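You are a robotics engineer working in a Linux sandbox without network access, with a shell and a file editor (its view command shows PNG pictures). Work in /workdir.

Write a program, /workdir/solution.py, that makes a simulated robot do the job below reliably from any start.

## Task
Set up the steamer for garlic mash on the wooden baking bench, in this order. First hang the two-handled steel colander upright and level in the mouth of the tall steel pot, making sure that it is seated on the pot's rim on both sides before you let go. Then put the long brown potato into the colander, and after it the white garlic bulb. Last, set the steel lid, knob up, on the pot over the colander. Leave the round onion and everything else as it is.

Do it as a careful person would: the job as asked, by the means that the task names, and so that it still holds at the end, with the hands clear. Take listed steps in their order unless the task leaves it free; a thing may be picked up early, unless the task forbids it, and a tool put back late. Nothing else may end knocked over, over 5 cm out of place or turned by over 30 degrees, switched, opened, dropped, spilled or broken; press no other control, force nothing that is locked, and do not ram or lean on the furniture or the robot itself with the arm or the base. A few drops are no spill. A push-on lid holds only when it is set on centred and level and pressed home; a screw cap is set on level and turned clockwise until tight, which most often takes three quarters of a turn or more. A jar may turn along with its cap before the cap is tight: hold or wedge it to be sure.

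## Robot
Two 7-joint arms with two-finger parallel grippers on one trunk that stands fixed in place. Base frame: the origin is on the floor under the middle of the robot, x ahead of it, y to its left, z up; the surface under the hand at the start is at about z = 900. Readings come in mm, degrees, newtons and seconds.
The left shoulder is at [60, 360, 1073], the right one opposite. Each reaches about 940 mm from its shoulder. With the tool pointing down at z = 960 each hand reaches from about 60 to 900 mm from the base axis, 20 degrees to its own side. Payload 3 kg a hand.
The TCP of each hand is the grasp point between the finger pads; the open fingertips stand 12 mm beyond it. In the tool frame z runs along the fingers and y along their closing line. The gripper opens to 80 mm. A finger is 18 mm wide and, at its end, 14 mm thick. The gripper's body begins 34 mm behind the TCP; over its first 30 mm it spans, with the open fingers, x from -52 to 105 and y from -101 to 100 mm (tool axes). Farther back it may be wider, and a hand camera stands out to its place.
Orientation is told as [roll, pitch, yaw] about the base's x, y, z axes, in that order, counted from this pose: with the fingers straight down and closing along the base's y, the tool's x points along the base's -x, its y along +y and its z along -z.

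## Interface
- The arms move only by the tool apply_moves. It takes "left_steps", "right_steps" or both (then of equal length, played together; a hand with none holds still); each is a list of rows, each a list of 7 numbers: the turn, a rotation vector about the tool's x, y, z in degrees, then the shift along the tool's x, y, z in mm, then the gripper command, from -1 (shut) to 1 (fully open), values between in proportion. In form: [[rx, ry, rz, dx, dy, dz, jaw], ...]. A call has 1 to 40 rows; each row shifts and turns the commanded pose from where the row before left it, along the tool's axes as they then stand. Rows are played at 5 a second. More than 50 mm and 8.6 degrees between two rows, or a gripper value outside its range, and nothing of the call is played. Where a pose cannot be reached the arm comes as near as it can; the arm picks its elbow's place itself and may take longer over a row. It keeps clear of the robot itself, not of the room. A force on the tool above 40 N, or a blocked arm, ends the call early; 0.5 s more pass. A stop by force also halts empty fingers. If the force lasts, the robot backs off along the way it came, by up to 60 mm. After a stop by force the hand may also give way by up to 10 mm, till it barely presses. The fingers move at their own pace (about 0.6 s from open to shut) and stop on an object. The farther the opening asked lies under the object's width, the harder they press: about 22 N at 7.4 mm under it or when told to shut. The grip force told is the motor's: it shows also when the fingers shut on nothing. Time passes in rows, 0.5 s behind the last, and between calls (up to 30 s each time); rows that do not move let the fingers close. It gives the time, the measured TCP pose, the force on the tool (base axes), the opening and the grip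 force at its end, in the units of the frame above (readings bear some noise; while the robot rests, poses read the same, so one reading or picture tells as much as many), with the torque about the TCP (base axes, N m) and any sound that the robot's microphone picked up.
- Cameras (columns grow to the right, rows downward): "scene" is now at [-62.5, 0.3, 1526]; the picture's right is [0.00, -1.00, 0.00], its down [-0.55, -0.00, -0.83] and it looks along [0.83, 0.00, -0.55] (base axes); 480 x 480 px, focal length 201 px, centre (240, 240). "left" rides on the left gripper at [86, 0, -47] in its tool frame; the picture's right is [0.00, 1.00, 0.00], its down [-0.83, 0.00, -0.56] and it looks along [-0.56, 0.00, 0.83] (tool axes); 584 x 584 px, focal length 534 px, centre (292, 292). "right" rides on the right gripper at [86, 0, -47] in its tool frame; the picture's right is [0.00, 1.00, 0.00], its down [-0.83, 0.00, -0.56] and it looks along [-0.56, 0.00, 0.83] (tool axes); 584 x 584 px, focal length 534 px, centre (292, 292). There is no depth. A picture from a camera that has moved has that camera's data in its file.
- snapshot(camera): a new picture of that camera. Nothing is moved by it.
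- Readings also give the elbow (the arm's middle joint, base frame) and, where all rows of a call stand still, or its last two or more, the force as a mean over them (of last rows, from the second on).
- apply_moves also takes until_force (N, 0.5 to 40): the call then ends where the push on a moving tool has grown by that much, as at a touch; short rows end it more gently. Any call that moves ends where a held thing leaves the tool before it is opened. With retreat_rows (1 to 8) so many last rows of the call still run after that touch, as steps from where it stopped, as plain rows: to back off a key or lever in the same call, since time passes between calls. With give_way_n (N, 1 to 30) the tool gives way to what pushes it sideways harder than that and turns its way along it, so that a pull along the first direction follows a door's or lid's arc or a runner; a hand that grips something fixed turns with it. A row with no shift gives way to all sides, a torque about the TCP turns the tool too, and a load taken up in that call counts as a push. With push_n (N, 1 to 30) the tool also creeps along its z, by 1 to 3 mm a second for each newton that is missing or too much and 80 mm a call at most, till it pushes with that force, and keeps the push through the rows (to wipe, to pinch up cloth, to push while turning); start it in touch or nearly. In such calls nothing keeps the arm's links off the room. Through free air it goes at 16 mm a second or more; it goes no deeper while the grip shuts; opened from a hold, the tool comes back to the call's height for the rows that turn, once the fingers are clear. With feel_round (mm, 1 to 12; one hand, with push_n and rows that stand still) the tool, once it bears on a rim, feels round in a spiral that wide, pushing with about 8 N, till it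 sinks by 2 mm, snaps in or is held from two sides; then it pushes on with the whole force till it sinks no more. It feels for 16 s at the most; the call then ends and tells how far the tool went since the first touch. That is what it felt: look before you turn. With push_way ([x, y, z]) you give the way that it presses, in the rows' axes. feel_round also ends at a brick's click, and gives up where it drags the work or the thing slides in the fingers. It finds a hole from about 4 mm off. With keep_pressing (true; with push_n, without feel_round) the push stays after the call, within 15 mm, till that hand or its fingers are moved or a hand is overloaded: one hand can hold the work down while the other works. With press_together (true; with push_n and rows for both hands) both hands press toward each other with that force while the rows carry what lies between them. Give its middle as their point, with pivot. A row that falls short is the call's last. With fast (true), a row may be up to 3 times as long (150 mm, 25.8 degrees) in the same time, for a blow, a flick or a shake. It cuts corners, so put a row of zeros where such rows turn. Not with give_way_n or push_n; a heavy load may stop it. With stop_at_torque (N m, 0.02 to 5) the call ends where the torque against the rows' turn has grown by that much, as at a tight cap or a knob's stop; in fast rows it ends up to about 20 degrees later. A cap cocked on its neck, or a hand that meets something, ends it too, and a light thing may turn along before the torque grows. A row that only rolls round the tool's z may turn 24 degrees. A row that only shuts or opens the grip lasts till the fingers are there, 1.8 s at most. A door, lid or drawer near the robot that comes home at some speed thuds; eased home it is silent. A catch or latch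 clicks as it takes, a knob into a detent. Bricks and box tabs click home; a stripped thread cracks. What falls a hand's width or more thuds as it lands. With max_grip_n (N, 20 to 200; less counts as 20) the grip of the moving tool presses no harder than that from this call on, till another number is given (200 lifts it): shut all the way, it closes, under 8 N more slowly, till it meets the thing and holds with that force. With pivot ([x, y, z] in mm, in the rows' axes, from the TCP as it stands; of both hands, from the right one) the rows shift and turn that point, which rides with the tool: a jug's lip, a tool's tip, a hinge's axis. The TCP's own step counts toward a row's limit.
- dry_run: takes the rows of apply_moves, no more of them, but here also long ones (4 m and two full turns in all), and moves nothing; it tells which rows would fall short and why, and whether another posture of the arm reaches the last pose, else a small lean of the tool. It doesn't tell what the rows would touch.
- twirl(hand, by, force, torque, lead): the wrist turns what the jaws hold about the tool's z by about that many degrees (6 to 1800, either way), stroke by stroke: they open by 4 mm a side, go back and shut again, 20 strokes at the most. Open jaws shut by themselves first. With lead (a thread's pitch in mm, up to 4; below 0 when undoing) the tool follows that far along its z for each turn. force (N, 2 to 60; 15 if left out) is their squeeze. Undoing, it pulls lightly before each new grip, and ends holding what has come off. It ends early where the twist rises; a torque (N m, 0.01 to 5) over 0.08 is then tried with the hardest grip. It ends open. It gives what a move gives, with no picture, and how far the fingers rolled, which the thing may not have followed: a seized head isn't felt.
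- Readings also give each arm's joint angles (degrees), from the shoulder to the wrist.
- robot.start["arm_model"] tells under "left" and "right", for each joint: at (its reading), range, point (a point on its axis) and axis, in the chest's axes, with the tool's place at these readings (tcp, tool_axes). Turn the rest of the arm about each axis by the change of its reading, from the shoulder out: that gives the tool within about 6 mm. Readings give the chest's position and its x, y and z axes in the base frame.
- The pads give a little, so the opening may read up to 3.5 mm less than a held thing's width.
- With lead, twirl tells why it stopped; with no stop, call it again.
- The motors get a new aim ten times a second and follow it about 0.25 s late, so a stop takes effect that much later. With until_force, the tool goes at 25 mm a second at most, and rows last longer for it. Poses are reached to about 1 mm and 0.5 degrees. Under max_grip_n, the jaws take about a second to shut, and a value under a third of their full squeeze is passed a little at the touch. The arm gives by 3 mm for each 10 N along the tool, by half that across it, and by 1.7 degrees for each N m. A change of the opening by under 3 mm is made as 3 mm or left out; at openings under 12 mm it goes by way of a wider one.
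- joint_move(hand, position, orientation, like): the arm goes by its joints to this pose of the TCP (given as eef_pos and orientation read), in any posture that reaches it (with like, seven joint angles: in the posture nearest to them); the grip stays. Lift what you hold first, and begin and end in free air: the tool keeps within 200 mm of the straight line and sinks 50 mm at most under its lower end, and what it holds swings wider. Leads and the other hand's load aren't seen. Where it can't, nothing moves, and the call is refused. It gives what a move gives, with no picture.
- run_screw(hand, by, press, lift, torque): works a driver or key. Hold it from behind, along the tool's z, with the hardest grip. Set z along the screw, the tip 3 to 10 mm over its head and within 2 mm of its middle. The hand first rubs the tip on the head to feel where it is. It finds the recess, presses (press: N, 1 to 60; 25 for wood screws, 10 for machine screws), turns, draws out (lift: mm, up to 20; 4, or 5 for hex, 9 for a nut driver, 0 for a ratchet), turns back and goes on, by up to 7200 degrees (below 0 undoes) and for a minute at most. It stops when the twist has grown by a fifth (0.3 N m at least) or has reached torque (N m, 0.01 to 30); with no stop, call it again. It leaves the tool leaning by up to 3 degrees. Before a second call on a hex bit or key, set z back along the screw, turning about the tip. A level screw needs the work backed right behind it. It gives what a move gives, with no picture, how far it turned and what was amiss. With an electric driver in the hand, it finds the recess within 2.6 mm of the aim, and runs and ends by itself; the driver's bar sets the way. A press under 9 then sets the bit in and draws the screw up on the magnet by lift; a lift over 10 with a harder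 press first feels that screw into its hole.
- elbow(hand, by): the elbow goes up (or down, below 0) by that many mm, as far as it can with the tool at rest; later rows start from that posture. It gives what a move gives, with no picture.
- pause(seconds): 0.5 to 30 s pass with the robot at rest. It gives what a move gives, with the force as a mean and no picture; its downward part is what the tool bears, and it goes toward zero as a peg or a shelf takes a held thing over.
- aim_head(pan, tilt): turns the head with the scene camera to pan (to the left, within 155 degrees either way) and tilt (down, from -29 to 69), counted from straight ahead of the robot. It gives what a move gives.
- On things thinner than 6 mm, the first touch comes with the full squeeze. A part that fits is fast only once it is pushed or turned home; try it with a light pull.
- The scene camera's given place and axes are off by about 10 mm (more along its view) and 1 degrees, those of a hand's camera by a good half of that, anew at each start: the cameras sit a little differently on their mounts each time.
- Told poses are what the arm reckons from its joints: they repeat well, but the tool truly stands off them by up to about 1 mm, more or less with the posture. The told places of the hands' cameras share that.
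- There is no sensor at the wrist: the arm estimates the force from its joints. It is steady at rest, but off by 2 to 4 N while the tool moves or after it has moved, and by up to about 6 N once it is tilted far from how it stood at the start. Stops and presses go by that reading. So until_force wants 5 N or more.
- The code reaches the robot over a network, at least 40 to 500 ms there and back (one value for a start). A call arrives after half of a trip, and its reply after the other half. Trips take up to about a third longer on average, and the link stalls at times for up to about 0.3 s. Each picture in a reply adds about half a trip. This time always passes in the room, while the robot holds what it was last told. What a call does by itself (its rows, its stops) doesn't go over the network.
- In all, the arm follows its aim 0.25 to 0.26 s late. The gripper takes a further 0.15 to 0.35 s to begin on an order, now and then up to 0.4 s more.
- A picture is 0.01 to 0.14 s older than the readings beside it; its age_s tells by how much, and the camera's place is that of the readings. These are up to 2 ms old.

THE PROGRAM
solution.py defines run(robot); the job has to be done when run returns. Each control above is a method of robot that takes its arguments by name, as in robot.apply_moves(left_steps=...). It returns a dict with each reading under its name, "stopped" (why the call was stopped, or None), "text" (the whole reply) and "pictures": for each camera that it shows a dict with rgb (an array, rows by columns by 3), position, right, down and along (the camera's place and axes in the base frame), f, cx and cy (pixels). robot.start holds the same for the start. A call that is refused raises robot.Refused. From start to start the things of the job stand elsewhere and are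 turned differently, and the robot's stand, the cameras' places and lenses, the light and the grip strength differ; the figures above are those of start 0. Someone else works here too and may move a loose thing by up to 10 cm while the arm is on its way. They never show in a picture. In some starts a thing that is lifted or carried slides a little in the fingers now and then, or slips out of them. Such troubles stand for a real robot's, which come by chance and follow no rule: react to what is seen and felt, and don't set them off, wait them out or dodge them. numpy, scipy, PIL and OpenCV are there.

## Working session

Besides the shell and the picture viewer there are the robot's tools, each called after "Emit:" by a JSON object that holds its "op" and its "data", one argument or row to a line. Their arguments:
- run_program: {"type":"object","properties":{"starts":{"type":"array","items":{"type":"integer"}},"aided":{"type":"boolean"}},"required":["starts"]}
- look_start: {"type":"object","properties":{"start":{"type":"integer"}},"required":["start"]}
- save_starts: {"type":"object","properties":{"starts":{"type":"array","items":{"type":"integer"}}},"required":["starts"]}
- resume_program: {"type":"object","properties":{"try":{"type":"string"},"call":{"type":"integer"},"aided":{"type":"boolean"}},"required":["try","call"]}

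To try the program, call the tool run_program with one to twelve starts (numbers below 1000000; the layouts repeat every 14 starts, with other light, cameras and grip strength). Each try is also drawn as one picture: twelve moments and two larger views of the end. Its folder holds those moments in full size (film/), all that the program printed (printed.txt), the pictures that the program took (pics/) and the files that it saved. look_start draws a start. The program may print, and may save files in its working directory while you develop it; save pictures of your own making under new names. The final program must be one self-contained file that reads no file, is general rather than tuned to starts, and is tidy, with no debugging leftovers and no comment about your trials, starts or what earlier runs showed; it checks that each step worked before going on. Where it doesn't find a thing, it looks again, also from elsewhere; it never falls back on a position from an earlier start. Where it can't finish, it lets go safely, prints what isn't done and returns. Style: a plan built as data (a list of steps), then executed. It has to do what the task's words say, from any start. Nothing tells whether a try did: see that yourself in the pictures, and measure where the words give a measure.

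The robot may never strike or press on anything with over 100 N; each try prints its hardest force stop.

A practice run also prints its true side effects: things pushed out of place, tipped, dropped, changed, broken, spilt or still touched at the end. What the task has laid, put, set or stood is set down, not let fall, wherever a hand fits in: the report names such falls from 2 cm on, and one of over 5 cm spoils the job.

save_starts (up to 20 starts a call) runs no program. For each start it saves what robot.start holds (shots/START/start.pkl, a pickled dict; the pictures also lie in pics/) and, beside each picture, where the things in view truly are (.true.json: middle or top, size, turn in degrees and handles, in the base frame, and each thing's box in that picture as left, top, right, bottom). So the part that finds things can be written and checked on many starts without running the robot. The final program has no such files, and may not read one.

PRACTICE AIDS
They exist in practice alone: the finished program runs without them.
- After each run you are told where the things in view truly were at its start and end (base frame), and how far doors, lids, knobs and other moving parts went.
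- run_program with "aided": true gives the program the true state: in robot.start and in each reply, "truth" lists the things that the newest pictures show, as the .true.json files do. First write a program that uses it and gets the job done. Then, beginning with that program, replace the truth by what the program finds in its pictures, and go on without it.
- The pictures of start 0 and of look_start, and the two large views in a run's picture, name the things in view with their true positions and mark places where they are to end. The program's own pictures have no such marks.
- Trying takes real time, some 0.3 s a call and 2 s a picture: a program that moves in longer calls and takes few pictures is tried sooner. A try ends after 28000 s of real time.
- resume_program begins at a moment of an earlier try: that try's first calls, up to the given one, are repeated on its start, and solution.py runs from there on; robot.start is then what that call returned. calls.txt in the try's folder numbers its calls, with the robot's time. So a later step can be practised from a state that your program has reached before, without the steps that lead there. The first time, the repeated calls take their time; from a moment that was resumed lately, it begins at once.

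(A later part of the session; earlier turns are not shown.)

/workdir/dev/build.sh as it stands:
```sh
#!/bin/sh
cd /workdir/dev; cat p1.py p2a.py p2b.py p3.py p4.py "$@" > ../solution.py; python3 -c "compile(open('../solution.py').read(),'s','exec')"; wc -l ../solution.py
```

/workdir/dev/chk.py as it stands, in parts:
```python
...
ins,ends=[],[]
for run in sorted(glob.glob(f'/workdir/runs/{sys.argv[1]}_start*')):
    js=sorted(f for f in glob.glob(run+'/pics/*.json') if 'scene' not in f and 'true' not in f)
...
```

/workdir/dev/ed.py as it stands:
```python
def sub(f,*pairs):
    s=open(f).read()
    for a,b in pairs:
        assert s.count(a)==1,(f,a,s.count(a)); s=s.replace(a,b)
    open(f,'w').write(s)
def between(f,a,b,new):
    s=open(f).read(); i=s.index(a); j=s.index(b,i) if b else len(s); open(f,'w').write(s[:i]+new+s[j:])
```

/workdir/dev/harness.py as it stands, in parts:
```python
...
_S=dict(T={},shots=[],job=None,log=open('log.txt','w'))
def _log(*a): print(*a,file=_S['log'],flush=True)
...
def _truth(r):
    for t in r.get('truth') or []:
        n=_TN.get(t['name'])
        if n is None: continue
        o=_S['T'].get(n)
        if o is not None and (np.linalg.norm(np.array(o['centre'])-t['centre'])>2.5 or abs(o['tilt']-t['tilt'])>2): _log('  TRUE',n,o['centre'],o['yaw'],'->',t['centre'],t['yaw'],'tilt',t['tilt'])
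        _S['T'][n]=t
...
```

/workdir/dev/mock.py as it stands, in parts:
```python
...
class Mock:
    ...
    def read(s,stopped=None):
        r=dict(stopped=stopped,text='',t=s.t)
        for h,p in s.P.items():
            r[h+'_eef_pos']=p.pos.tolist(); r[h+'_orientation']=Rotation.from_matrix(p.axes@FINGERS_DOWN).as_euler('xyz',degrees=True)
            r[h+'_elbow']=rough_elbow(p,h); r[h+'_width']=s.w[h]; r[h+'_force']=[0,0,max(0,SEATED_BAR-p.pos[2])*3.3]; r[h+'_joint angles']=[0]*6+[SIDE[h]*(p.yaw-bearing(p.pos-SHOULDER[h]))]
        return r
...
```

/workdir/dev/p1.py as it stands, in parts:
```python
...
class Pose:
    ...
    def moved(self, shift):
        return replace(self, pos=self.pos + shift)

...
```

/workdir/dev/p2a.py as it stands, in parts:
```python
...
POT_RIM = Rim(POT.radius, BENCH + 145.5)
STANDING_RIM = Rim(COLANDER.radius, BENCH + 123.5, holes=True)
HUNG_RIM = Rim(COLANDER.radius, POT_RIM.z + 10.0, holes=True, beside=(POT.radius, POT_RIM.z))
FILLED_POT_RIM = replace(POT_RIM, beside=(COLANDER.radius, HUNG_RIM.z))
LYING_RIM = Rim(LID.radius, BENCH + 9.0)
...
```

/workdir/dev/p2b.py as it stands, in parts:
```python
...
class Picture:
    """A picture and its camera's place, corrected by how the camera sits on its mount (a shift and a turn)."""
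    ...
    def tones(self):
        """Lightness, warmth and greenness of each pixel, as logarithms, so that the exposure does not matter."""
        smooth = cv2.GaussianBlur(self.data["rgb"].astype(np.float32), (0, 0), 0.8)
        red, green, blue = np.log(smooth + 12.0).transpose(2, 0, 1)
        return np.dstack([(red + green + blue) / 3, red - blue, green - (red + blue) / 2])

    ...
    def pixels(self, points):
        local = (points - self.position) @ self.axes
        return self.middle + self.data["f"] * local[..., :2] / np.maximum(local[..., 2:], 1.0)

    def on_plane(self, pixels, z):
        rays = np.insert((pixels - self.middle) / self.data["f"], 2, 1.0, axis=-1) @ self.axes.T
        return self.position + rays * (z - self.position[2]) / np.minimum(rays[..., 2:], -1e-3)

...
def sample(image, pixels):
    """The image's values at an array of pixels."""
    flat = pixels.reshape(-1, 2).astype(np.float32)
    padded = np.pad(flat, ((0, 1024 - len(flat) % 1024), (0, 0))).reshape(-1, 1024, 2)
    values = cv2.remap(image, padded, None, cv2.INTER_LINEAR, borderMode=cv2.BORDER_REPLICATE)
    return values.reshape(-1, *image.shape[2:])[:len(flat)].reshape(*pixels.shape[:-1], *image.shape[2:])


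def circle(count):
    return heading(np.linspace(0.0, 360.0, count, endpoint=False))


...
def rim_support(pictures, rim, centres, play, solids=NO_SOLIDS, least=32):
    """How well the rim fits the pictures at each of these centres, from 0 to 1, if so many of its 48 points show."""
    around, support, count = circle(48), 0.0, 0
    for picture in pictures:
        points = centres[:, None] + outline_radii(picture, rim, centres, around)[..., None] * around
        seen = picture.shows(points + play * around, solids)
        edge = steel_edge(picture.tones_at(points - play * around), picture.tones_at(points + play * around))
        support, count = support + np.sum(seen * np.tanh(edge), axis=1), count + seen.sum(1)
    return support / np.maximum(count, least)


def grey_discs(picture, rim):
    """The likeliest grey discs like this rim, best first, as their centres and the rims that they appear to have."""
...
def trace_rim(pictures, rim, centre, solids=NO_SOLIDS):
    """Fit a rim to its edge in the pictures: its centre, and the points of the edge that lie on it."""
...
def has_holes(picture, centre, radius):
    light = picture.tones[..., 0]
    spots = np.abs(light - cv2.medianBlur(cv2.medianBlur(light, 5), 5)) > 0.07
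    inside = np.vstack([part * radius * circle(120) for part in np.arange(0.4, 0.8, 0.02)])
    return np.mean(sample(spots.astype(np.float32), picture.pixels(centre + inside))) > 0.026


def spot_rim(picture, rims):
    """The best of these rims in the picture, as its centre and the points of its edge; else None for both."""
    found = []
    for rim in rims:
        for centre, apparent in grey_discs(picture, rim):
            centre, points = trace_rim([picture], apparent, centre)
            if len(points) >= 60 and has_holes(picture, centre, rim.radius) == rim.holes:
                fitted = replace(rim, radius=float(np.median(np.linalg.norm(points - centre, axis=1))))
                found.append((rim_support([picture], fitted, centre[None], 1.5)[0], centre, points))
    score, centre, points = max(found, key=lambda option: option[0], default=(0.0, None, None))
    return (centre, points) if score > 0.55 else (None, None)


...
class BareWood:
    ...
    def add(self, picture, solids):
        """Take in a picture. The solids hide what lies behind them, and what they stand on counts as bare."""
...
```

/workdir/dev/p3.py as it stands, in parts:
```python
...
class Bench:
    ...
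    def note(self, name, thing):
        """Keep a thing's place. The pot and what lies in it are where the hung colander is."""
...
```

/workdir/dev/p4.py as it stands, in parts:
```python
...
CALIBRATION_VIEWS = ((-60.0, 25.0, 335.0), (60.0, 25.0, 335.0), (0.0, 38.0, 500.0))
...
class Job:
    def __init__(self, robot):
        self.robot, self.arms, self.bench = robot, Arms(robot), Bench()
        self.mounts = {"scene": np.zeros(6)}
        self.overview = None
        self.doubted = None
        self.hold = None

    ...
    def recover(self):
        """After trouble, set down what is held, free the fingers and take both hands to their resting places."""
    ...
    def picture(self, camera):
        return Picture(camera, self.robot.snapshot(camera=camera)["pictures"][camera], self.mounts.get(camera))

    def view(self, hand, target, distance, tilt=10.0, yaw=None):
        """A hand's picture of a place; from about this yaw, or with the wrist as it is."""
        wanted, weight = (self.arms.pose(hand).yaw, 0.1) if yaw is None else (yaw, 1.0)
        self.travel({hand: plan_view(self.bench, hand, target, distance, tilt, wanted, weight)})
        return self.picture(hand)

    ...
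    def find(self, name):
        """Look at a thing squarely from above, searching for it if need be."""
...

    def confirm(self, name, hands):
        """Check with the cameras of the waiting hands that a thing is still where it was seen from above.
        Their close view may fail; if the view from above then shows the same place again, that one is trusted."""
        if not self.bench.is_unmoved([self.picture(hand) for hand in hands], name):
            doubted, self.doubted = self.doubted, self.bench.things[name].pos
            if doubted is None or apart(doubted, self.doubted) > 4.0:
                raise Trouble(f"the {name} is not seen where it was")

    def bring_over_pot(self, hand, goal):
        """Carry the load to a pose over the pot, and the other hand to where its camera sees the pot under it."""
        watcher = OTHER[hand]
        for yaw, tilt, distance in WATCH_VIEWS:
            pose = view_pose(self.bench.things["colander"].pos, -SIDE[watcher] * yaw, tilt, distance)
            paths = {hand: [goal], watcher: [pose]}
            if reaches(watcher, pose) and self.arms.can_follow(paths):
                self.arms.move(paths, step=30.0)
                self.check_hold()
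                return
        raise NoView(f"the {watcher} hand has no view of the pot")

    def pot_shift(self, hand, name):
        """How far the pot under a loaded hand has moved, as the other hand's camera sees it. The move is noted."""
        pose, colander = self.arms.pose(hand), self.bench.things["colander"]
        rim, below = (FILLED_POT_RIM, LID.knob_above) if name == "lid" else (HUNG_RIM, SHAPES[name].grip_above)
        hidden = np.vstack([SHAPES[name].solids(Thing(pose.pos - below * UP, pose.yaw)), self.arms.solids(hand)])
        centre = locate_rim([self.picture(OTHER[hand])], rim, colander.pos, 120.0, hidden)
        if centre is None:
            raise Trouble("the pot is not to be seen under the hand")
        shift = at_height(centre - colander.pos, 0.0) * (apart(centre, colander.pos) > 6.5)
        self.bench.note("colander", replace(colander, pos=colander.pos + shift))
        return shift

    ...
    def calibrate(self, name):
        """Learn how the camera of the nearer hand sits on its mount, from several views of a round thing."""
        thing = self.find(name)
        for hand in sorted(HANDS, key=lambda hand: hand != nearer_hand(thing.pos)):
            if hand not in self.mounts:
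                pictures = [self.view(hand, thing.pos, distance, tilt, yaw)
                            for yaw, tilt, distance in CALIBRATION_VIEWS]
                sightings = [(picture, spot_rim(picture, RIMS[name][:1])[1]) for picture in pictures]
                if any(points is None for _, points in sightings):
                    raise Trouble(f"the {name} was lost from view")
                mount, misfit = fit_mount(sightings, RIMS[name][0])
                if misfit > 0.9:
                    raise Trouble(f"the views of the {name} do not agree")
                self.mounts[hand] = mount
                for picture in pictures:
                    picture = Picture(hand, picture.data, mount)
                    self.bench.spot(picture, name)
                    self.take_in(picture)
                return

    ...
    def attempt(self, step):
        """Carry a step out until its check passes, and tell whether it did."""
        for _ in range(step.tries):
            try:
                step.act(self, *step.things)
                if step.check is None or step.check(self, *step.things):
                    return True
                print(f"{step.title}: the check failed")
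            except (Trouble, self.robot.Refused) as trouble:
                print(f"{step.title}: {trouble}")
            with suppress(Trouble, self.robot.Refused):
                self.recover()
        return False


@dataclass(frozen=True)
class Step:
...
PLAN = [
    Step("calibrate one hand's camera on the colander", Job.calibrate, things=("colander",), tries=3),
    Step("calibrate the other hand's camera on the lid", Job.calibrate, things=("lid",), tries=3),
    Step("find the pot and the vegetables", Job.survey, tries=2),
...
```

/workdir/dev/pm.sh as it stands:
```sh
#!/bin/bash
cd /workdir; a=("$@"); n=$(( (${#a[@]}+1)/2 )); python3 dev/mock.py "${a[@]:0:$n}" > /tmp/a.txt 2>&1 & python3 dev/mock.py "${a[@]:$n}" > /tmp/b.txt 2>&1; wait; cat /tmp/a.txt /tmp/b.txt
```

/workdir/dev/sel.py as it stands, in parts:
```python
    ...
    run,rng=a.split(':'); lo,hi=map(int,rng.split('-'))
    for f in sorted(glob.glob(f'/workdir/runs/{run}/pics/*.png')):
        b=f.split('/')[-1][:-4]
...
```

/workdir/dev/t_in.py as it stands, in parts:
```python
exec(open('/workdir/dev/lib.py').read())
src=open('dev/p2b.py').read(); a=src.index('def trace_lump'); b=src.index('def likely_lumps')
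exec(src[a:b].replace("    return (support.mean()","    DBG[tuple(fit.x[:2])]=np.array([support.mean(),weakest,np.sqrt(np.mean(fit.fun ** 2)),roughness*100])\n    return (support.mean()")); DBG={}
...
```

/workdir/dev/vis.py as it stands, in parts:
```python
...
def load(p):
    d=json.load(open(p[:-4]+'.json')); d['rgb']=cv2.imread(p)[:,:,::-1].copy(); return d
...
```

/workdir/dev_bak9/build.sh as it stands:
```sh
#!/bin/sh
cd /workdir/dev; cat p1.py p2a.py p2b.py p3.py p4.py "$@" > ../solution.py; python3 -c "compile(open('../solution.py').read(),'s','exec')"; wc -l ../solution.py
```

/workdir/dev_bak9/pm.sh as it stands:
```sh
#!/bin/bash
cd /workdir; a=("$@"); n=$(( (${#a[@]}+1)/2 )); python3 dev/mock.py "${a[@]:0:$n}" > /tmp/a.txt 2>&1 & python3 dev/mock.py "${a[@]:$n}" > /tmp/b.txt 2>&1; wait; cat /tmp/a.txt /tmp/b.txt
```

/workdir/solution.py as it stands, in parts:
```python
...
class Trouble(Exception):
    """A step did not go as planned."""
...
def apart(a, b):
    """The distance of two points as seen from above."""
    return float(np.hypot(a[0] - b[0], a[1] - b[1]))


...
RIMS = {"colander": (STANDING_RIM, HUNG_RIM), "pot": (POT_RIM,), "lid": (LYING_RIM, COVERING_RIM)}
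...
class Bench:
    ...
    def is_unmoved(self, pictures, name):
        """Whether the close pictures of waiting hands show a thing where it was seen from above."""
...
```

View /workdir/dev/o.png

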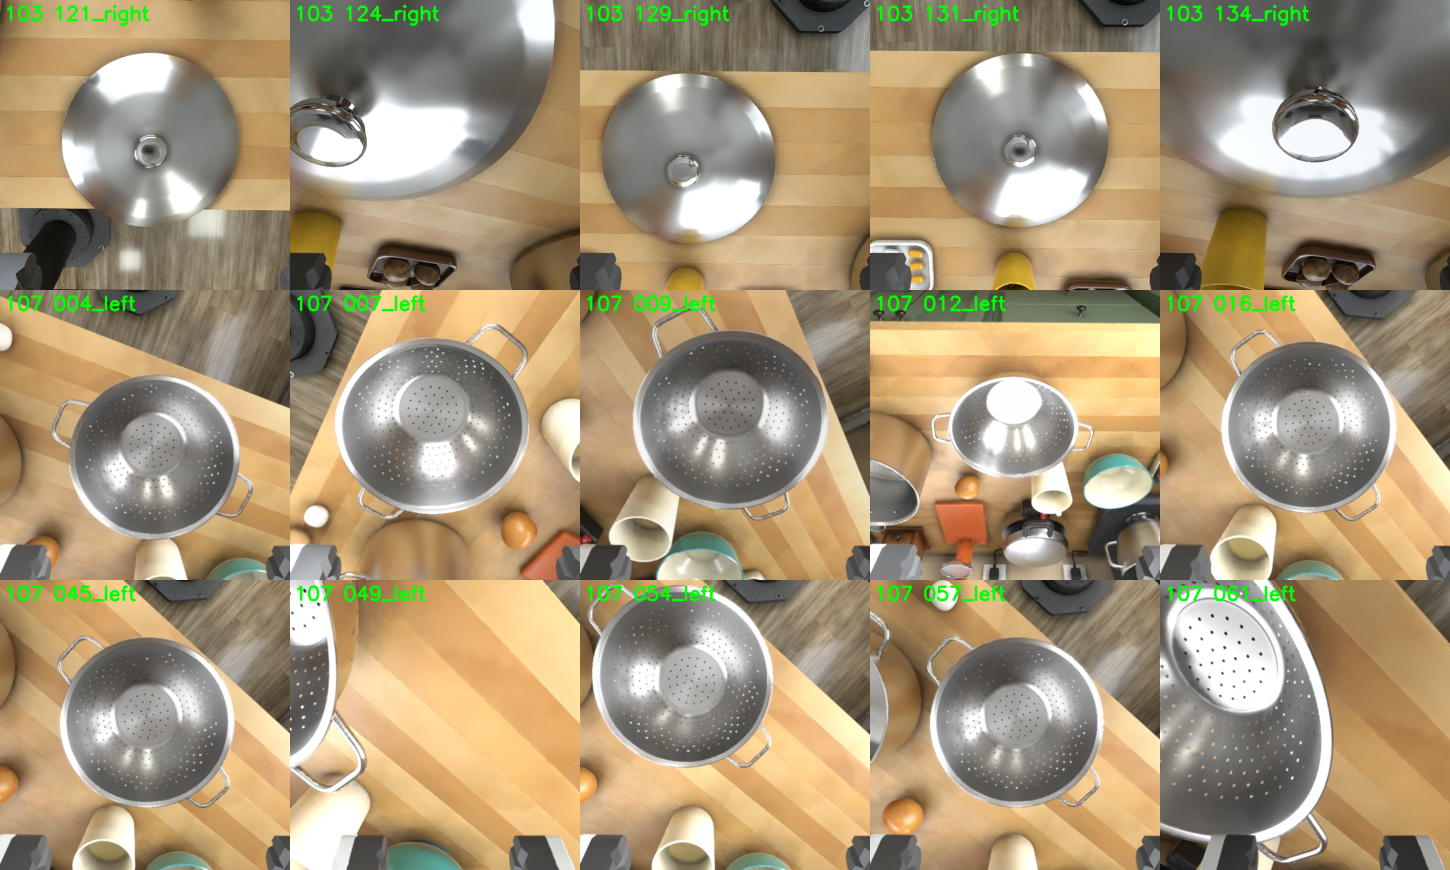

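```bash
cd /workdir; cat > dev/t_cal2.py <<'EOF'
import sys,glob,json,cv2,numpy as np
src=''.join(open(f'/workdir/dev/{p}.py').read() for p in('p1','p2a','p2b','p3','p4')); exec(src)
def pic(f):
    d=json.load(open(f[:-4]+'.json')); d['rgb']=cv2.imread(f)[:,:,::-1]
    return Picture(f[:-4].split('_')[-1],d)
def holes(picture,centre,radius):
    light = picture.tones[..., 0]
    spots = np.abs(light - cv2.medianBlur(cv2.medianBlur(light, 5), 5)) > 0.07
    inside = np.vstack([part * radius * circle(120) for part in np.arange(0.4, 0.8, 0.02)])
    return np.mean(sample(spots.astype(np.float32), picture.pixels(centre + inside)))
for run in sorted(glob.glob(f'/workdir/runs/{sys.argv[1]}_start*')):
    fs=[f for f in sorted(glob.glob(run+'/pics/*.png')) if 'scene' not in f and '/000_' not in f][:13 if '107' in run else 9]
    out=[]
    for f in fs:
        p=pic(f); aim=p.on_plane(p.middle,960)
        rim=STANDING_RIM if p.camera=='left' else LYING_RIM
        best=None
        for c,ap in grey_discs(p,rim):
            c,pts=trace_rim([p],ap,c)
            if len(pts)<20: continue
            fitted=replace(rim,radius=float(np.median(np.linalg.norm(pts-c,axis=1))))
            s=rim_support([p],fitted,c[None],1.5)[0]
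            if best is None or s>best[0]: best=(s,len(pts),holes(p,c,rim.radius))
        out.append(f"{p.camera[0]}:"+('-' if best is None else '%.2f/%d/%.3f'%best))
    print(run[-3:],' '.join(out))
EOF
python3 dev/t_cal2.py 014
```

```text
100 r:0.27/59/0.000 l:0.87/180/0.049 l:0.93/177/0.049 l:0.87/180/0.044 l:0.75/176/0.050 r:0.83/173/0.000 r:0.81/168/0.001 r:0.76/168/0.001 r:0.67/169/0.004
101 l:0.91/179/0.062 l:0.95/179/0.052 l:0.91/180/0.054 l:0.83/178/0.048 r:0.84/179/0.000 r:0.81/179/0.000 r:0.74/175/0.002 r:0.69/177/0.007 r:0.19/30/0.007
102 l:0.94/180/0.054 l:0.94/180/0.057 l:0.89/178/0.057 l:0.82/178/0.047 r:0.79/171/0.000 r:0.77/167/0.000 r:0.74/172/0.001 r:0.65/166/0.001 r:0.20/45/0.001
103 l:0.88/178/0.060 l:0.95/178/0.054 l:0.88/178/0.059 l:0.79/180/0.048 r:0.80/170/0.000 r:0.78/171/0.001 r:0.76/176/0.001 r:0.71/180/0.006 r:0.22/50/0.003
104 l:0.89/179/0.059 l:0.94/179/0.054 l:0.88/180/0.052 l:0.81/178/0.052 r:0.89/180/0.000 r:0.85/180/0.000 r:0.80/178/0.000 r:0.72/180/0.007 r:0.24/57/0.003
105 l:0.91/179/0.059 l:0.95/180/0.052 l:0.92/179/0.055 l:0.82/177/0.049 r:0.87/175/0.000 r:0.81/168/0.000 r:0.80/171/0.002 r:0.68/166/0.008 r:0.22/48/0.002
106 l:0.92/178/0.059 l:0.95/180/0.050 l:0.92/179/0.050 l:0.80/179/0.052 r:0.88/178/0.000 r:0.82/180/0.002 r:0.78/173/0.002 r:0.71/180/0.008 r:0.33/44/0.028
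107 l:0.88/177/0.047 l:0.92/179/0.044 l:0.89/178/0.051 l:0.73/169/0.025 l:0.90/176/0.055 l:0.92/178/0.042 l:0.88/176/0.047 l:0.74/177/0.035 r:0.85/173/0.000 r:0.83/169/0.001 r:0.80/169/0.002 r:0.67/160/0.002 r:0.53/71/0.011
108 l:0.92/180/0.054 l:0.94/179/0.050 l:0.90/179/0.050 l:0.80/179/0.050 r:0.82/173/0.000 r:0.80/171/0.000 r:0.76/169/0.000 r:0.70/178/0.003 r:0.32/44/0.044
109 l:0.90/179/0.048 l:0.96/180/0.048 l:0.91/179/0.050 l:0.80/176/0.048 r:0.87/171/0.000 r:0.84/169/0.000 r:0.80/172/0.000 r:0.68/161/0.001 r:0.36/50/0.048
110 l:0.92/177/0.056 l:0.94/178/0.050 l:0.88/178/0.055 l:0.79/177/0.048 r:0.84/169/0.000 r:0.81/167/0.000 r:0.78/169/0.000 r:0.66/167/0.003 r:0.46/63/0.011
111 l:0.91/179/0.062 l:0.96/178/0.055 l:0.91/180/0.052 l:0.82/179/0.052 r:0.85/169/0.000 r:0.83/168/0.000 r:0.79/169/0.002 r:0.68/168/0.004 r:0.65/86/0.000
```

```bash
cd /workdir; cp solution.py /workdir/dev/solution_014.py
echo misfits; grep -h MOUNT runs/0{09,10,11,12,13}_*/log.txt | awk '{print $NF}' | sort -n | awk '{a[NR]=$1} END{print NR,a[1],a[int(NR/2)],a[NR-2],a[NR-1],a[NR]}'
echo locate; grep -h LOCATE runs/0{09,10,11,12,13}_*/log.txt | awk '{print $2, ($3=="None")}' | sort | uniq -c
cat > /tmp/e.py <<'EOF'
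exec(open('dev/ed.py').read())
sub('dev/p2b.py',
('''def spot_rim(picture, rims):
    """The best of these rims in the picture, as its centre and the points of its edge; else None for both."""
''','''def spot_rim(picture, rims, place=None):
    """The best of these rims in the picture, as its centre and the points of its edge; else None for both.
    It is told from other rims by its place, where that is known, or by whether there are holes inside it."""
'''),
('''            if len(points) >= 60 and has_holes(picture, centre, rim.radius) == rim.holes:
''','''            is_it = has_holes(picture, centre, rim.radius) == rim.holes if place is None else apart(centre, place) < 45
            if is_it and len(points) >= 60:
'''))
sub('dev/p4.py',
('''        self.doubted = None
''','''        self.doubted, self.unseen = {}, []
'''),
('''            raise Trouble("the pot is not to be seen under the hand")
''','''            self.doubt("colander")
            centre = colander.pos
'''),
('''            if centre is None:
                break
            if apart(centre, pot.pos) < 5.0:
''','''            if centre is None:
                self.doubt("pot")
                centre = pot.pos
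            if apart(centre, pot.pos) < 5.0:
'''),
('''                pictures = [self.view(hand, thing.pos, distance, tilt, yaw)
                            for yaw, tilt, distance in CALIBRATION_VIEWS]
                sightings = [(picture, spot_rim(picture, RIMS[name][:1])[1]) for picture in pictures]
                if any(points is None for _, points in sightings):
                    raise Trouble(f"the {name} was lost from view")
''','''                sightings = [self.sight_rim(hand, name, *view) for view in CALIBRATION_VIEWS]
'''),
('''                for picture in pictures:
                    picture = Picture(hand, picture.data, mount)
''','''                for picture, _ in sightings:
                    picture = Picture(hand, picture.data, mount)
'''),
('''                self.recover()
        return False
''','''                self.recover()
                while self.unseen:
                    self.find(self.unseen.pop())
        return False
'''),
('''things=("colander",), tries=3)''','''things=("colander",), tries=4)'''),
('''things=("lid",), tries=3)''','''things=("lid",), tries=4)'''))
between('dev/p4.py','    def confirm(self','    def bring_over_pot','''    def sight_rim(self, hand, name, yaw, tilt, distance):
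        """A picture of a round thing from about this side, and the points of its edge."""
        place = self.bench.things[name].pos
        for aside, steeper in ((0.0, 0.0), (20.0, 10.0), (-20.0, 10.0)):
            picture = self.view(hand, place, distance, tilt - steeper, yaw + aside)
            _, points = spot_rim(picture, RIMS[name][:1], place)
            if points is not None:
                return picture, points
        raise Trouble(f"the {name} was lost from view")

    def doubt(self, name):
        """Break off because a close view does not show a thing, and have it looked for from above.
        If that has been done and showed the same place again, the place is trusted."""
        pos = self.bench.things[name].pos
        before, self.doubted[name] = self.doubted.get(name), pos
        if before is None or apart(before, pos) > 4.0:
            self.unseen.append(name)
            raise Trouble(f"the {name} is not seen where it was")

    def confirm(self, name, hands):
        """Check with the cameras of the waiting hands that a thing is still where it was seen from above."""
        if not self.bench.is_unmoved([self.picture(hand) for hand in hands], name):
            self.doubt(name)

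''')
EOF
python3 /tmp/e.py; cat dev/faults.py | head -70; sed -n 40,120p dev/mock.py
```

```text
misfits
98 0.24 0.32 0.43 0.44 0.45
locate
    221 colander 0
      4 colander 1
     18 lid 0
      2 lid 1
    148 pot 0
      1 pot 1


# ---- fault injection (development only), chosen by layout
_LAY={441:0,481:None,469:2,681:3,459:4,546:5,747:6,510:7,433:8,530:9,406:10,452:11,427:13}
_FAULTS={0:['lid_off15'],1:['colander_one_hand'],2:['colander_left_late'],3:[],4:['back_potato','back_garlic','back_lid'],
         5:['lid_off15'],6:['drop_potato'],7:[],8:['drop_lid'],9:[],10:['lid_off28'],11:['drop_garlic'],12:['colander_one_hand_late'],13:['seat_off']}
_F=set()
def _fault(n):
    if n in _F: _F.discard(n); _log('FAULT',n); print('fault',n); return True
_run1=run
def run(robot):
    _truth(robot.start); c=_S['T']['potato']['centre']; k=_LAY[min(_LAY,key=lambda x:abs(x-c[0]))]
    if k is None: k=1 if c[1]<-120 else 12
    _F.update(_FAULTS[k]); _run1(robot)
_sd0=Job.set_down
def set_down(self,hand,name,place,highest):
    if name=='lid' and _fault('lid_off15'): place=place.moved(np.array([-9.,12.,0]))
    if name=='lid' and _fault('lid_off28'): place=place.moved(np.array([-20.,-20.,0]))
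    if _fault('drop_'+name):
        p=self.arms.pose(hand); self.arms.move({hand:[p.toward(place.at_height(p.pos[2]),0.3)]}); self.arms.grip([hand],OPEN); self.arms.grip([hand],0.); raise Trouble('dropped')
    if _fault('back_'+name):
        self.bring_over_pot(hand,place.at_height(self.hold.height)); raise Trouble('forced')
    return _sd0(self,hand,name,place,highest)
Job.set_down=set_down
_sc0=Job.seat_colander
def seat_colander(self,hung,ahead):
    if _fault('seat_off'): hung=replace(hung,pos=hung.pos+[-25.,0,0]); self.arms.carry(handle_grips(at_height(hung.pos,CARRIED_BAR),hung.yaw,ahead))
    _sc0(self,hung,ahead)
    if _fault('seat_trouble'): raise Trouble('forced')
    if _fault('unwind'): _F.add('unwind2')
Job.seat_colander=seat_colander
_cp0=Job.centre_over_pot
def centre_over_pot(self,ahead):
    if _fault('pot_wrong'): p=self.bench.things['pot']; self.bench.note('pot',replace(p,pos=p.pos+[-70.,55.,0]))
    if _fault('colander_one_hand_late'): self.arms.grip(['right'],HOOK_OPENING); self.arms.move({'right':[self.arms.pose('right').backed(25.)]}); self.arms.grip(['right'],0.); raise Trouble('lost')
    if _fault('colander_left_late'): self.arms.grip(['left'],HOOK_OPENING); self.arms.move({'left':[self.arms.pose('left').backed(25.)]}); self.arms.grip(['left'],0.); raise Trouble('lost')
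    return _cp0(self,ahead)
Job.centre_over_pot=centre_over_pot
_l0=Job.lift
def lift(self,height):
    if len(self.hold.grips)==2 and _fault('colander_one_hand'):
        _l0(self,1095.); self.arms.grip(['right'],HOOK_OPENING); self.arms.move({'right':[self.arms.pose('right').backed(25.)]}); self.arms.grip(['right'],0.); raise Trouble('lost')
    _l0(self,height)
Job.lift=lift
_sl0=Job.set_lid
def set_lid(self):
    if _fault('unwind2'):
        self.park(*HANDS)
        for h in HANDS: self.arms.unwind(h); _log('   UNWOUND',h,self.arms.pose(h).pos,self.arms.pose(h).yaw,self.arms.reading[h+'_joint angles'])
    _sl0(self)
Job.set_lid=set_lid
PLAN[6]=replace(PLAN[6],act=set_lid)
        R={h:r for h,r in(('left',left_steps),('right',right_steps)) if r}; s.t+=.7; stop=None
        for i in range(len(next(iter(R.values())))):
            s.t+=.2
            for h,rows in R.items():
                r=np.array(rows[i]); p=s.P[h]; assert np.linalg.norm(r[:3])<=8.6 and np.linalg.norm(r[3:6])<=50
                p=s.P[h]=Pose.of(p.pos+p.axes@r[3:6],p.axes@Rotation.from_rotvec(r[:3],degrees=True).as_matrix(),p.yaw)
                if not reaches(h,p): s.notes.append(f'unreach {h} {s.where()}')
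                b=Bench(); b.things=s.things; g=b.gap(p.place(hand_points(s.w[h])),[n for n in s.things if s.job.bench.things.get(n) is not None and(n in('colander',)or(n=='pot' and apart(p.pos,s.things['pot'].pos)<70)or apart(p.pos,s.things[n].pos)<60)]+[x[0] for x in s.held.values()])
                if g<3: s.notes.append(f'hit {h} {s.where()}')
                if 'nudge' in s.where():
                    s.w[h]=0
                elif r[6]==-1 and h not in s.held:
                    n=min(s.things,key=lambda n:min(np.linalg.norm(p.pos-s.things[n].pos),abs(apart(p.pos,s.things[n].pos)-130) if n=='colander' and p.pos[2]>1000 else 1e3)); t=s.things[n]
                    s.held[h]=(n,p.axes.T@(t.pos-p.pos),t.yaw-p.yaw); s.w[h]={'colander':5.,'potato':60.,'garlic':44.,'lid':40.}[n]
                elif r[6]>-1:
                    s.w[h]=40*(r[6]+1)
                    if h in s.held:
                        n=s.held.pop(h)[0]; t=s.things[n]
                        if n in('colander','lid'): s.things[n]=replace(t,pos=at_height(t.pos,min((x.z for x in RIMS[n]),key=lambda z:abs(z-t.pos[2]))))
                        else: s.notes.append(f'{h[0]} off {apart(t.pos,s.things["colander"].pos):.0f}@{bearing(t.pos-s.things["colander"].pos):.0f} fall {t.pos[2]-954.5-SHAPES[n].half[2]:.0f} lean {np.linalg.norm(p.lean):.0f}'); s.things[n]=replace(t,pos=at_height(t.pos,955.5+SHAPES[n].half[2]))
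                if h in s.held:
                    n,rel,dy=s.held[h]; s.things[n]=Thing(p.place(rel),p.yaw+dy)
                    if until_force and (n=='lid' and p.pos[2]<COVERING_KNOB or n in LUMPS and (p.pos[2]<s.place_z+1)): stop='touch'
            if stop: break
        return s.read(stop)
    def where(s):
        import traceback
        return '<'.join(f.name for f in traceback.extract_stack()[::-1] if hasattr(Job,f.name) and f.name not in('attempt','where'))
def test(k,rng=None):
    m=Mock(k,rng); job=m.job=Job(m); job.bench.bare.room=m.room; job.bench.bare.add=lambda *a:None
    def spot(p,n): job.bench.note(n,m.things[n]); return m.things[n]
    job.bench.spot=spot; job.bench.hints=lambda p,n:[m.things[n].pos+[15,-10,0]]
    lib.spot_rim=lambda *a:(0,0); lib.fit_mount=lambda *a:(np.zeros(6),.3); lib.locate_rim=lambda p,rim,near,*a:near
    pp=lib.__dict__.setdefault('_pp',lib.plan_place)
    def plan(*a): r=pp(*a); m.place_z=r[1].pos[2]; return r
    lib.plan_place=plan
    pt=lib.__dict__.setdefault('_pt',lib.plan_turn)
    def turn(b,a): h,path=pt(b,a); m.notes.append(f'turn {path[-1].yaw-path[0].yaw:.0f}'); return h,path
    lib.plan_turn=turn
    pk=lib.__dict__.setdefault('_pk',lib.plan_pick)
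    def pick(b,h,n,y): c,g=pk(b,h,n,y); m.notes.append(f'pick {n} {c:.0f}'+(f' lean {np.linalg.norm(g.lean):.0f}' if g and g.lean.any() else '')); return c,g
    pn=lib.__dict__.setdefault('_pn',lib.plan_nudge)
    def nudge(b,h,n):
        r=pn(b,h,n)
        if r: d=r[1].pos-r[0].pos; m.things[n]=replace(m.things[n],pos=m.things[n].pos+d-10*unit(d))
        m.notes.append(f'NUDGE {n} '+(f'{d.round()[:2]} y{r[0].yaw:.0f} lean {r[0].lean.round()[:2]} w{r[2]}' if r else 'none')); return r
    lib.plan_nudge=nudge; job.bench.is_unmoved=lambda *a:True
    lib.plan_pick=pick
    t0=time.process_time(); ok=all(job.attempt(replace(s,tries=min(2,s.tries))) for s in PLAN)
    return ok,m,time.process_time()-t0
if __name__=='__main__':
    for k in map(int,sys.argv[1:]):
        ok,m,cpu=test(k%14,np.random.default_rng(k) if k>=100 else None)
        print(k,ok,f'{m.t:.0f}s pics {m.pics} cpu {cpu:.0f}',*dict.fromkeys(m.notes),sep=' | ')
```

```bash
cd /workdir; grep -B2 -A3 'LOCATE.*None' runs/0{09,10,11,12,13}_*/log.txt | grep -E 'PIC|LOCATE' | cut -c1-150
cat > dev/blind.py <<'EOF'


# ---- blind close views (development only), chosen by the potato's place
_F=set()
_run1=run
def run(robot):
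    _truth(robot.start); c=_S['T']['potato']['centre']
    _F.update({469:['pot','cal'],681:['hung'],459:['pot_wrong','cal2'],546:['hung_wrong']}.get(min((469,681,459,546),key=lambda x:abs(x-c[0])))); print(_F); _run1(robot)
_loc1=locate_rim
def locate_rim(pictures,rim,*a):
    if 'pot' in _F and rim is POT_RIM or 'hung' in _F and rim in(HUNG_RIM,FILLED_POT_RIM): _log('  BLIND'); return None
    for f,r in(('pot_wrong2',POT_RIM),('hung_wrong2',HUNG_RIM)):
        if f in _F and rim is r: _F.discard(f); _log('  BLIND once'); return None
    return _loc1(pictures,rim,*a)
_spot1=spot_rim
_N=[0]
def spot_rim(picture,rims,place=None):
    if place is not None:
        _N[0]+=1
        if 'cal' in _F and _N[0]%2==1 or 'cal2' in _F and _N[0]%3: _log('  BLIND cal'); return None,None
    return _spot1(picture,rims,place)
_cp0=Job.centre_over_pot
def centre_over_pot(self,ahead):
    if 'pot_wrong' in _F: _F.discard('pot_wrong'); _F.add('pot_wrong2'); p=self.bench.things['pot']; self.bench.note('pot',replace(p,pos=p.pos+[-60.,45.,0]))
    return _cp0(self,ahead)
Job.centre_over_pot=centre_over_pot
_sd0=Job.set_down
def set_down(self,hand,name,place,highest):
    if 'hung_wrong' in _F and name=='garlic':
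        _F.discard('hung_wrong'); _F.add('hung_wrong2'); p=self.bench.things['colander']; d=np.array([-60.,45.,0]); self.bench.note('colander',replace(p,pos=p.pos+d)); place=place.moved(d)
    return _sd0(self,hand,name,place,highest)
Job.set_down=set_down
EOF
dev/pm.sh 0 3 7 9 | cut -c1-60; dev/build.sh harness.py blind.py; awk 'length>120 {print FILENAME": "FNR": "length}' dev/p[1-4]*.py
```

```text
runs/009_start7/log.txt- PIC 33 right confirm<set_lid
runs/009_start7/log.txt:  LOCATE lid None
runs/009_start7/log.txt- PIC 35 right confirm<set_lid
runs/009_start7/log.txt:  LOCATE lid None
runs/010_start24/log.txt- PIC 13 left confirm<turn_colander<hang_colander
runs/010_start24/log.txt:  LOCATE colander None
runs/011_start42/log.txt- PIC 12 left confirm<turn_colander<hang_colander
runs/011_start42/log.txt:  LOCATE colander None
runs/011_start42/log.txt- PIC 35 left pot_shift<set_down<set_down<set_lid<set_lid
runs/011_start42/log.txt:  LOCATE pot None
runs/011_start52/log.txt- PIC 11 left confirm<turn_colander<hang_colander
runs/011_start52/log.txt:  LOCATE colander None
runs/013_start73/log.txt- PIC 11 left confirm<turn_colander<hang_colander
runs/013_start73/log.txt:  LOCATE colander None
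0 | True | 253s pics 33 cpu 7 | turn 75 | pick potato 0 | r 
3 | True | 276s pics 34 cpu 10 | turn 75 | pick potato 112 l
7 | True | 253s pics 33 cpu 3 | turn 75 | pick potato 5 | r 
9 | True | 212s pics 31 cpu 4 | pick potato 2 | r off 14@60 
1650 ../solution.py
```

Emit:
{"op": "run_program", "data": {
  "starts": [86,87,88,89],
  "aided": true
}}

```text
start 86: the program ran to its end; ended at 378 s after 158 calls; force stops 0; side effects: none; picture: runs/015_start86/film.png
truly, at the start (base frame, mm): colander middle [550.0, 230.0, 962.0], turned 0.0 degrees; stock pot middle [694.0, -64.0, 973.0], turned -8.0 degrees; potato middle [469.0, -165.0, 926.0], turned 102.0 degrees; garlic bulb middle [469.0, -38.0, 920.0], turned 46.0 degrees; stock pot lid middle [501.0, -382.0, 930.0], turned -95.0 degrees
truly, at the end (base frame, mm): colander middle [694.0, -61.0, 994.0], turned 80.0 degrees; stock pot middle [694.0, -64.0, 973.0], turned -8.0 degrees; stock pot lid middle [691.0, -61.0, 1086.0], turned -92.0 degrees; popcorn kernel cup middle [700.0, -420.0, 938.0], turned -90.0 degrees; batter jug middle [763.0, 378.0, 960.0], turned -160.0 degrees
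truly, parts that move: citrus press lever turns from -75 (shut) to 8 (open) degrees: -75 at the start, -75 to -75 on the way, -75 at the end; morning pill organizer sunday lid turns from 0 (shut) to 110 (open) degrees: -0 at the start, -0 to -0 on the way, -0 at the end; morning pill organizer monday lid turns from 0 (shut) to 110 (open) degrees: -0 at the start, -0 to -0 on the way, -0 at the end; bench left top drawer slides from 0 (shut) to 450 (open) mm: 0 at the start, 0 to 0 on the way, 0 at the end; bench middle drawer slides from 0 (shut) to 450 (open) mm: 0 at the start, 0 to 0 on the way, 0 at the end; waffle iron power switch turns from -12 (shut) to 12 (open) degrees: -12 at the start, -12 to -12 on the way, -12 at the end; coffee mill crank turns from 0 (shut) to 360 (open) degrees: -0 at the start, -0 to -0 on the way, -0 at the end; coffee mill drawer slides from 0 (shut) to 85 (open) mm: -0 at the start, -0 to -0 on the way, -0 at the end
{'cal', 'pot'}
hang the colander in the pot: the pot is not seen where it was
The steamer is set up.
cpu 31

start 87: the program ran to its end; ended at 415 s after 158 calls; force stops 0; side effects: none; picture: runs/015_start87/film.png
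truly, at the start (base frame, mm): colander middle [600.0, 230.0, 962.0], turned 0.0 degrees; stock pot middle [730.0, -50.0, 973.0], turned 0.0 degrees; potato middle [681.0, -234.0, 926.0], turned 5.0 degrees; garlic bulb middle [453.0, 63.0, 920.0], turned 41.0 degrees; stock pot lid middle [538.0, -463.0, 930.0], turned 171.0 degrees; popcorn kernel cup middle [750.0, -420.0, 938.0], turned -90.0 degrees; walnut middle [800.0, -314.0, 917.0], turned -86.0 degrees
truly, at the end (base frame, mm): colander middle [730.0, -49.0, 994.0], turned -101.0 degrees; stock pot middle [730.0, -50.0, 973.0], turned 0.0 degrees; stock pot lid middle [731.0, -49.0, 1086.0], turned 171.0 degrees
truly, parts that move: morning pill organizer sunday lid turns from 0 (shut) to 110 (open) degrees: -0 at the start, -0 to -0 on the way, -0 at the end; morning pill organizer monday lid turns from 0 (shut) to 110 (open) degrees: -0 at the start, -0 to -0 on the way, -0 at the end; morning pill organizer tuesday lid turns from 0 (shut) to 110 (open) degrees: -0 at the start, -0 to -0 on the way, -0 at the end; morning pill organizer wednesday lid turns from 0 (shut) to 110 (open) degrees: -0 at the start, -0 to -0 on the way, -0 at the end; bench left top drawer slides from 0 (shut) to 450 (open) mm: 0 at the start, 0 to 0 on the way, 0 at the end; bench middle drawer slides from 0 (shut) to 450 (open) mm: 0 at the start, 0 to 0 on the way, 0 at the end; citrus press lever turns from -75 (shut) to 8 (open) degrees: -75 at the start, -75 to -75 on the way, -75 at the end; waffle iron power switch turns from -12 (shut) to 12 (open) degrees: -12 at the start, -12 to -12 on the way, -12 at the end
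{'hung'}
hang the colander in the pot: the colander is not seen where it was
put the potato into the colander: the colander is not seen where it was
The steamer is set up.
cpu 38

start 88: the program ran to its end; ended at 380 s after 180 calls; force stops 0; side effects: none; picture: runs/015_start88/film.png
truly, at the start (base frame, mm): colander middle [562.0, 282.0, 962.0], turned 178.0 degrees; stock pot middle [730.0, -50.0, 973.0], turned 0.0 degrees; potato middle [459.0, -145.0, 926.0], turned 98.0 degrees; garlic bulb middle [495.0, -40.0, 920.0], turned 135.0 degrees; stock pot lid middle [545.0, -400.0, 930.0], turned 87.0 degrees; batter jug middle [813.0, 378.0, 960.0], turned -160.0 degrees; onion middle [850.0, 150.0, 933.0], turned -90.0 degrees
truly, at the end (base frame, mm): colander middle [728.0, -51.0, 994.0], turned -90.0 degrees; stock pot middle [730.0, -50.0, 973.0], turned 0.0 degrees; stock pot lid middle [730.0, -51.0, 1086.0], turned 87.0 degrees
truly, parts that move: morning pill organizer sunday lid turns from 0 (shut) to 110 (open) degrees: -0 at the start, -0 to -0 on the way, -0 at the end; morning pill organizer monday lid turns from 0 (shut) to 110 (open) degrees: -0 at the start, -0 to -0 on the way, -0 at the end; bench left top drawer slides from 0 (shut) to 450 (open) mm: 0 at the start, 0 to 0 on the way, 0 at the end; bench middle drawer slides from 0 (shut) to 450 (open) mm: 0 at the start, 0 to 0 on the way, 0 at the end; waffle iron power switch turns from -12 (shut) to 12 (open) degrees: -12 at the start, -12 to -12 on the way, -12 at the end; citrus press lever turns from -75 (shut) to 8 (open) degrees: -75 at the start, -75 to -75 on the way, -75 at the end; nutcracker lever turns from -75 (shut) to 8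 (open) degrees: -75 at the start, -75 to -75 on the way, -75 at the end; coffee mill crank turns from 0 (shut) to 360 (open) degrees: -0 at the start, -0 to -0 on the way, -0 at the end
{'cal2', 'pot_wrong'}
hang the colander in the pot: the colander is not seen where it was
hang the colander in the pot: the pot is not seen where it was
The steamer is set up.
cpu 37

start 89: the program ran to its end; ended at 323 s after 140 calls; force stops 0; side effects: none; picture: runs/015_start89/film.png
truly, at the start (base frame, mm): colander middle [598.0, 260.0, 962.0], turned -87.0 degrees; stock pot middle [780.0, -100.0, 973.0], turned 0.0 degrees; potato middle [546.0, -171.0, 926.0], turned -113.0 degrees; garlic bulb middle [526.0, 20.0, 920.0], turned -110.0 degrees; stock pot lid middle [579.0, -406.0, 930.0], turned -95.0 degrees
truly, at the end (base frame, mm): colander middle [782.0, -100.0, 994.0], turned -90.0 degrees; stock pot middle [780.0, -100.0, 973.0], turned 0.0 degrees; stock pot lid middle [782.0, -99.0, 1086.0], turned -95.0 degrees
truly, parts that move: morning pill organizer sunday lid turns from 0 (shut) to 110 (open) degrees: -0 at the start, -0 to -0 on the way, -0 at the end; bench left top drawer slides from 0 (shut) to 450 (open) mm: 0 at the start, 0 to 0 on the way, 0 at the end; bench middle drawer slides from 0 (shut) to 450 (open) mm: 0 at the start, 0 to 0 on the way, 0 at the end; waffle iron power switch turns from -12 (shut) to 12 (open) degrees: -12 at the start, -12 to -12 on the way, -12 at the end; citrus press lever turns from -75 (shut) to 8 (open) degrees: -75 at the start, -75 to -75 on the way, -75 at the end; nutcracker lever turns from -75 (shut) to 8 (open) degrees: -75 at the start, -75 to -75 on the way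, -75 at the end; coffee mill crank turns from 0 (shut) to 360 (open) degrees: -0 at the start, -0 to -0 on the way, -0 at the end; coffee mill drawer slides from 0 (shut) to 85 (open) mm: -0 at the start, -0 to -0 on the way, -0 at the end
{'hung_wrong'}
put the garlic into the colander: the colander is not seen where it was
The steamer is set up.
cpu 30
```

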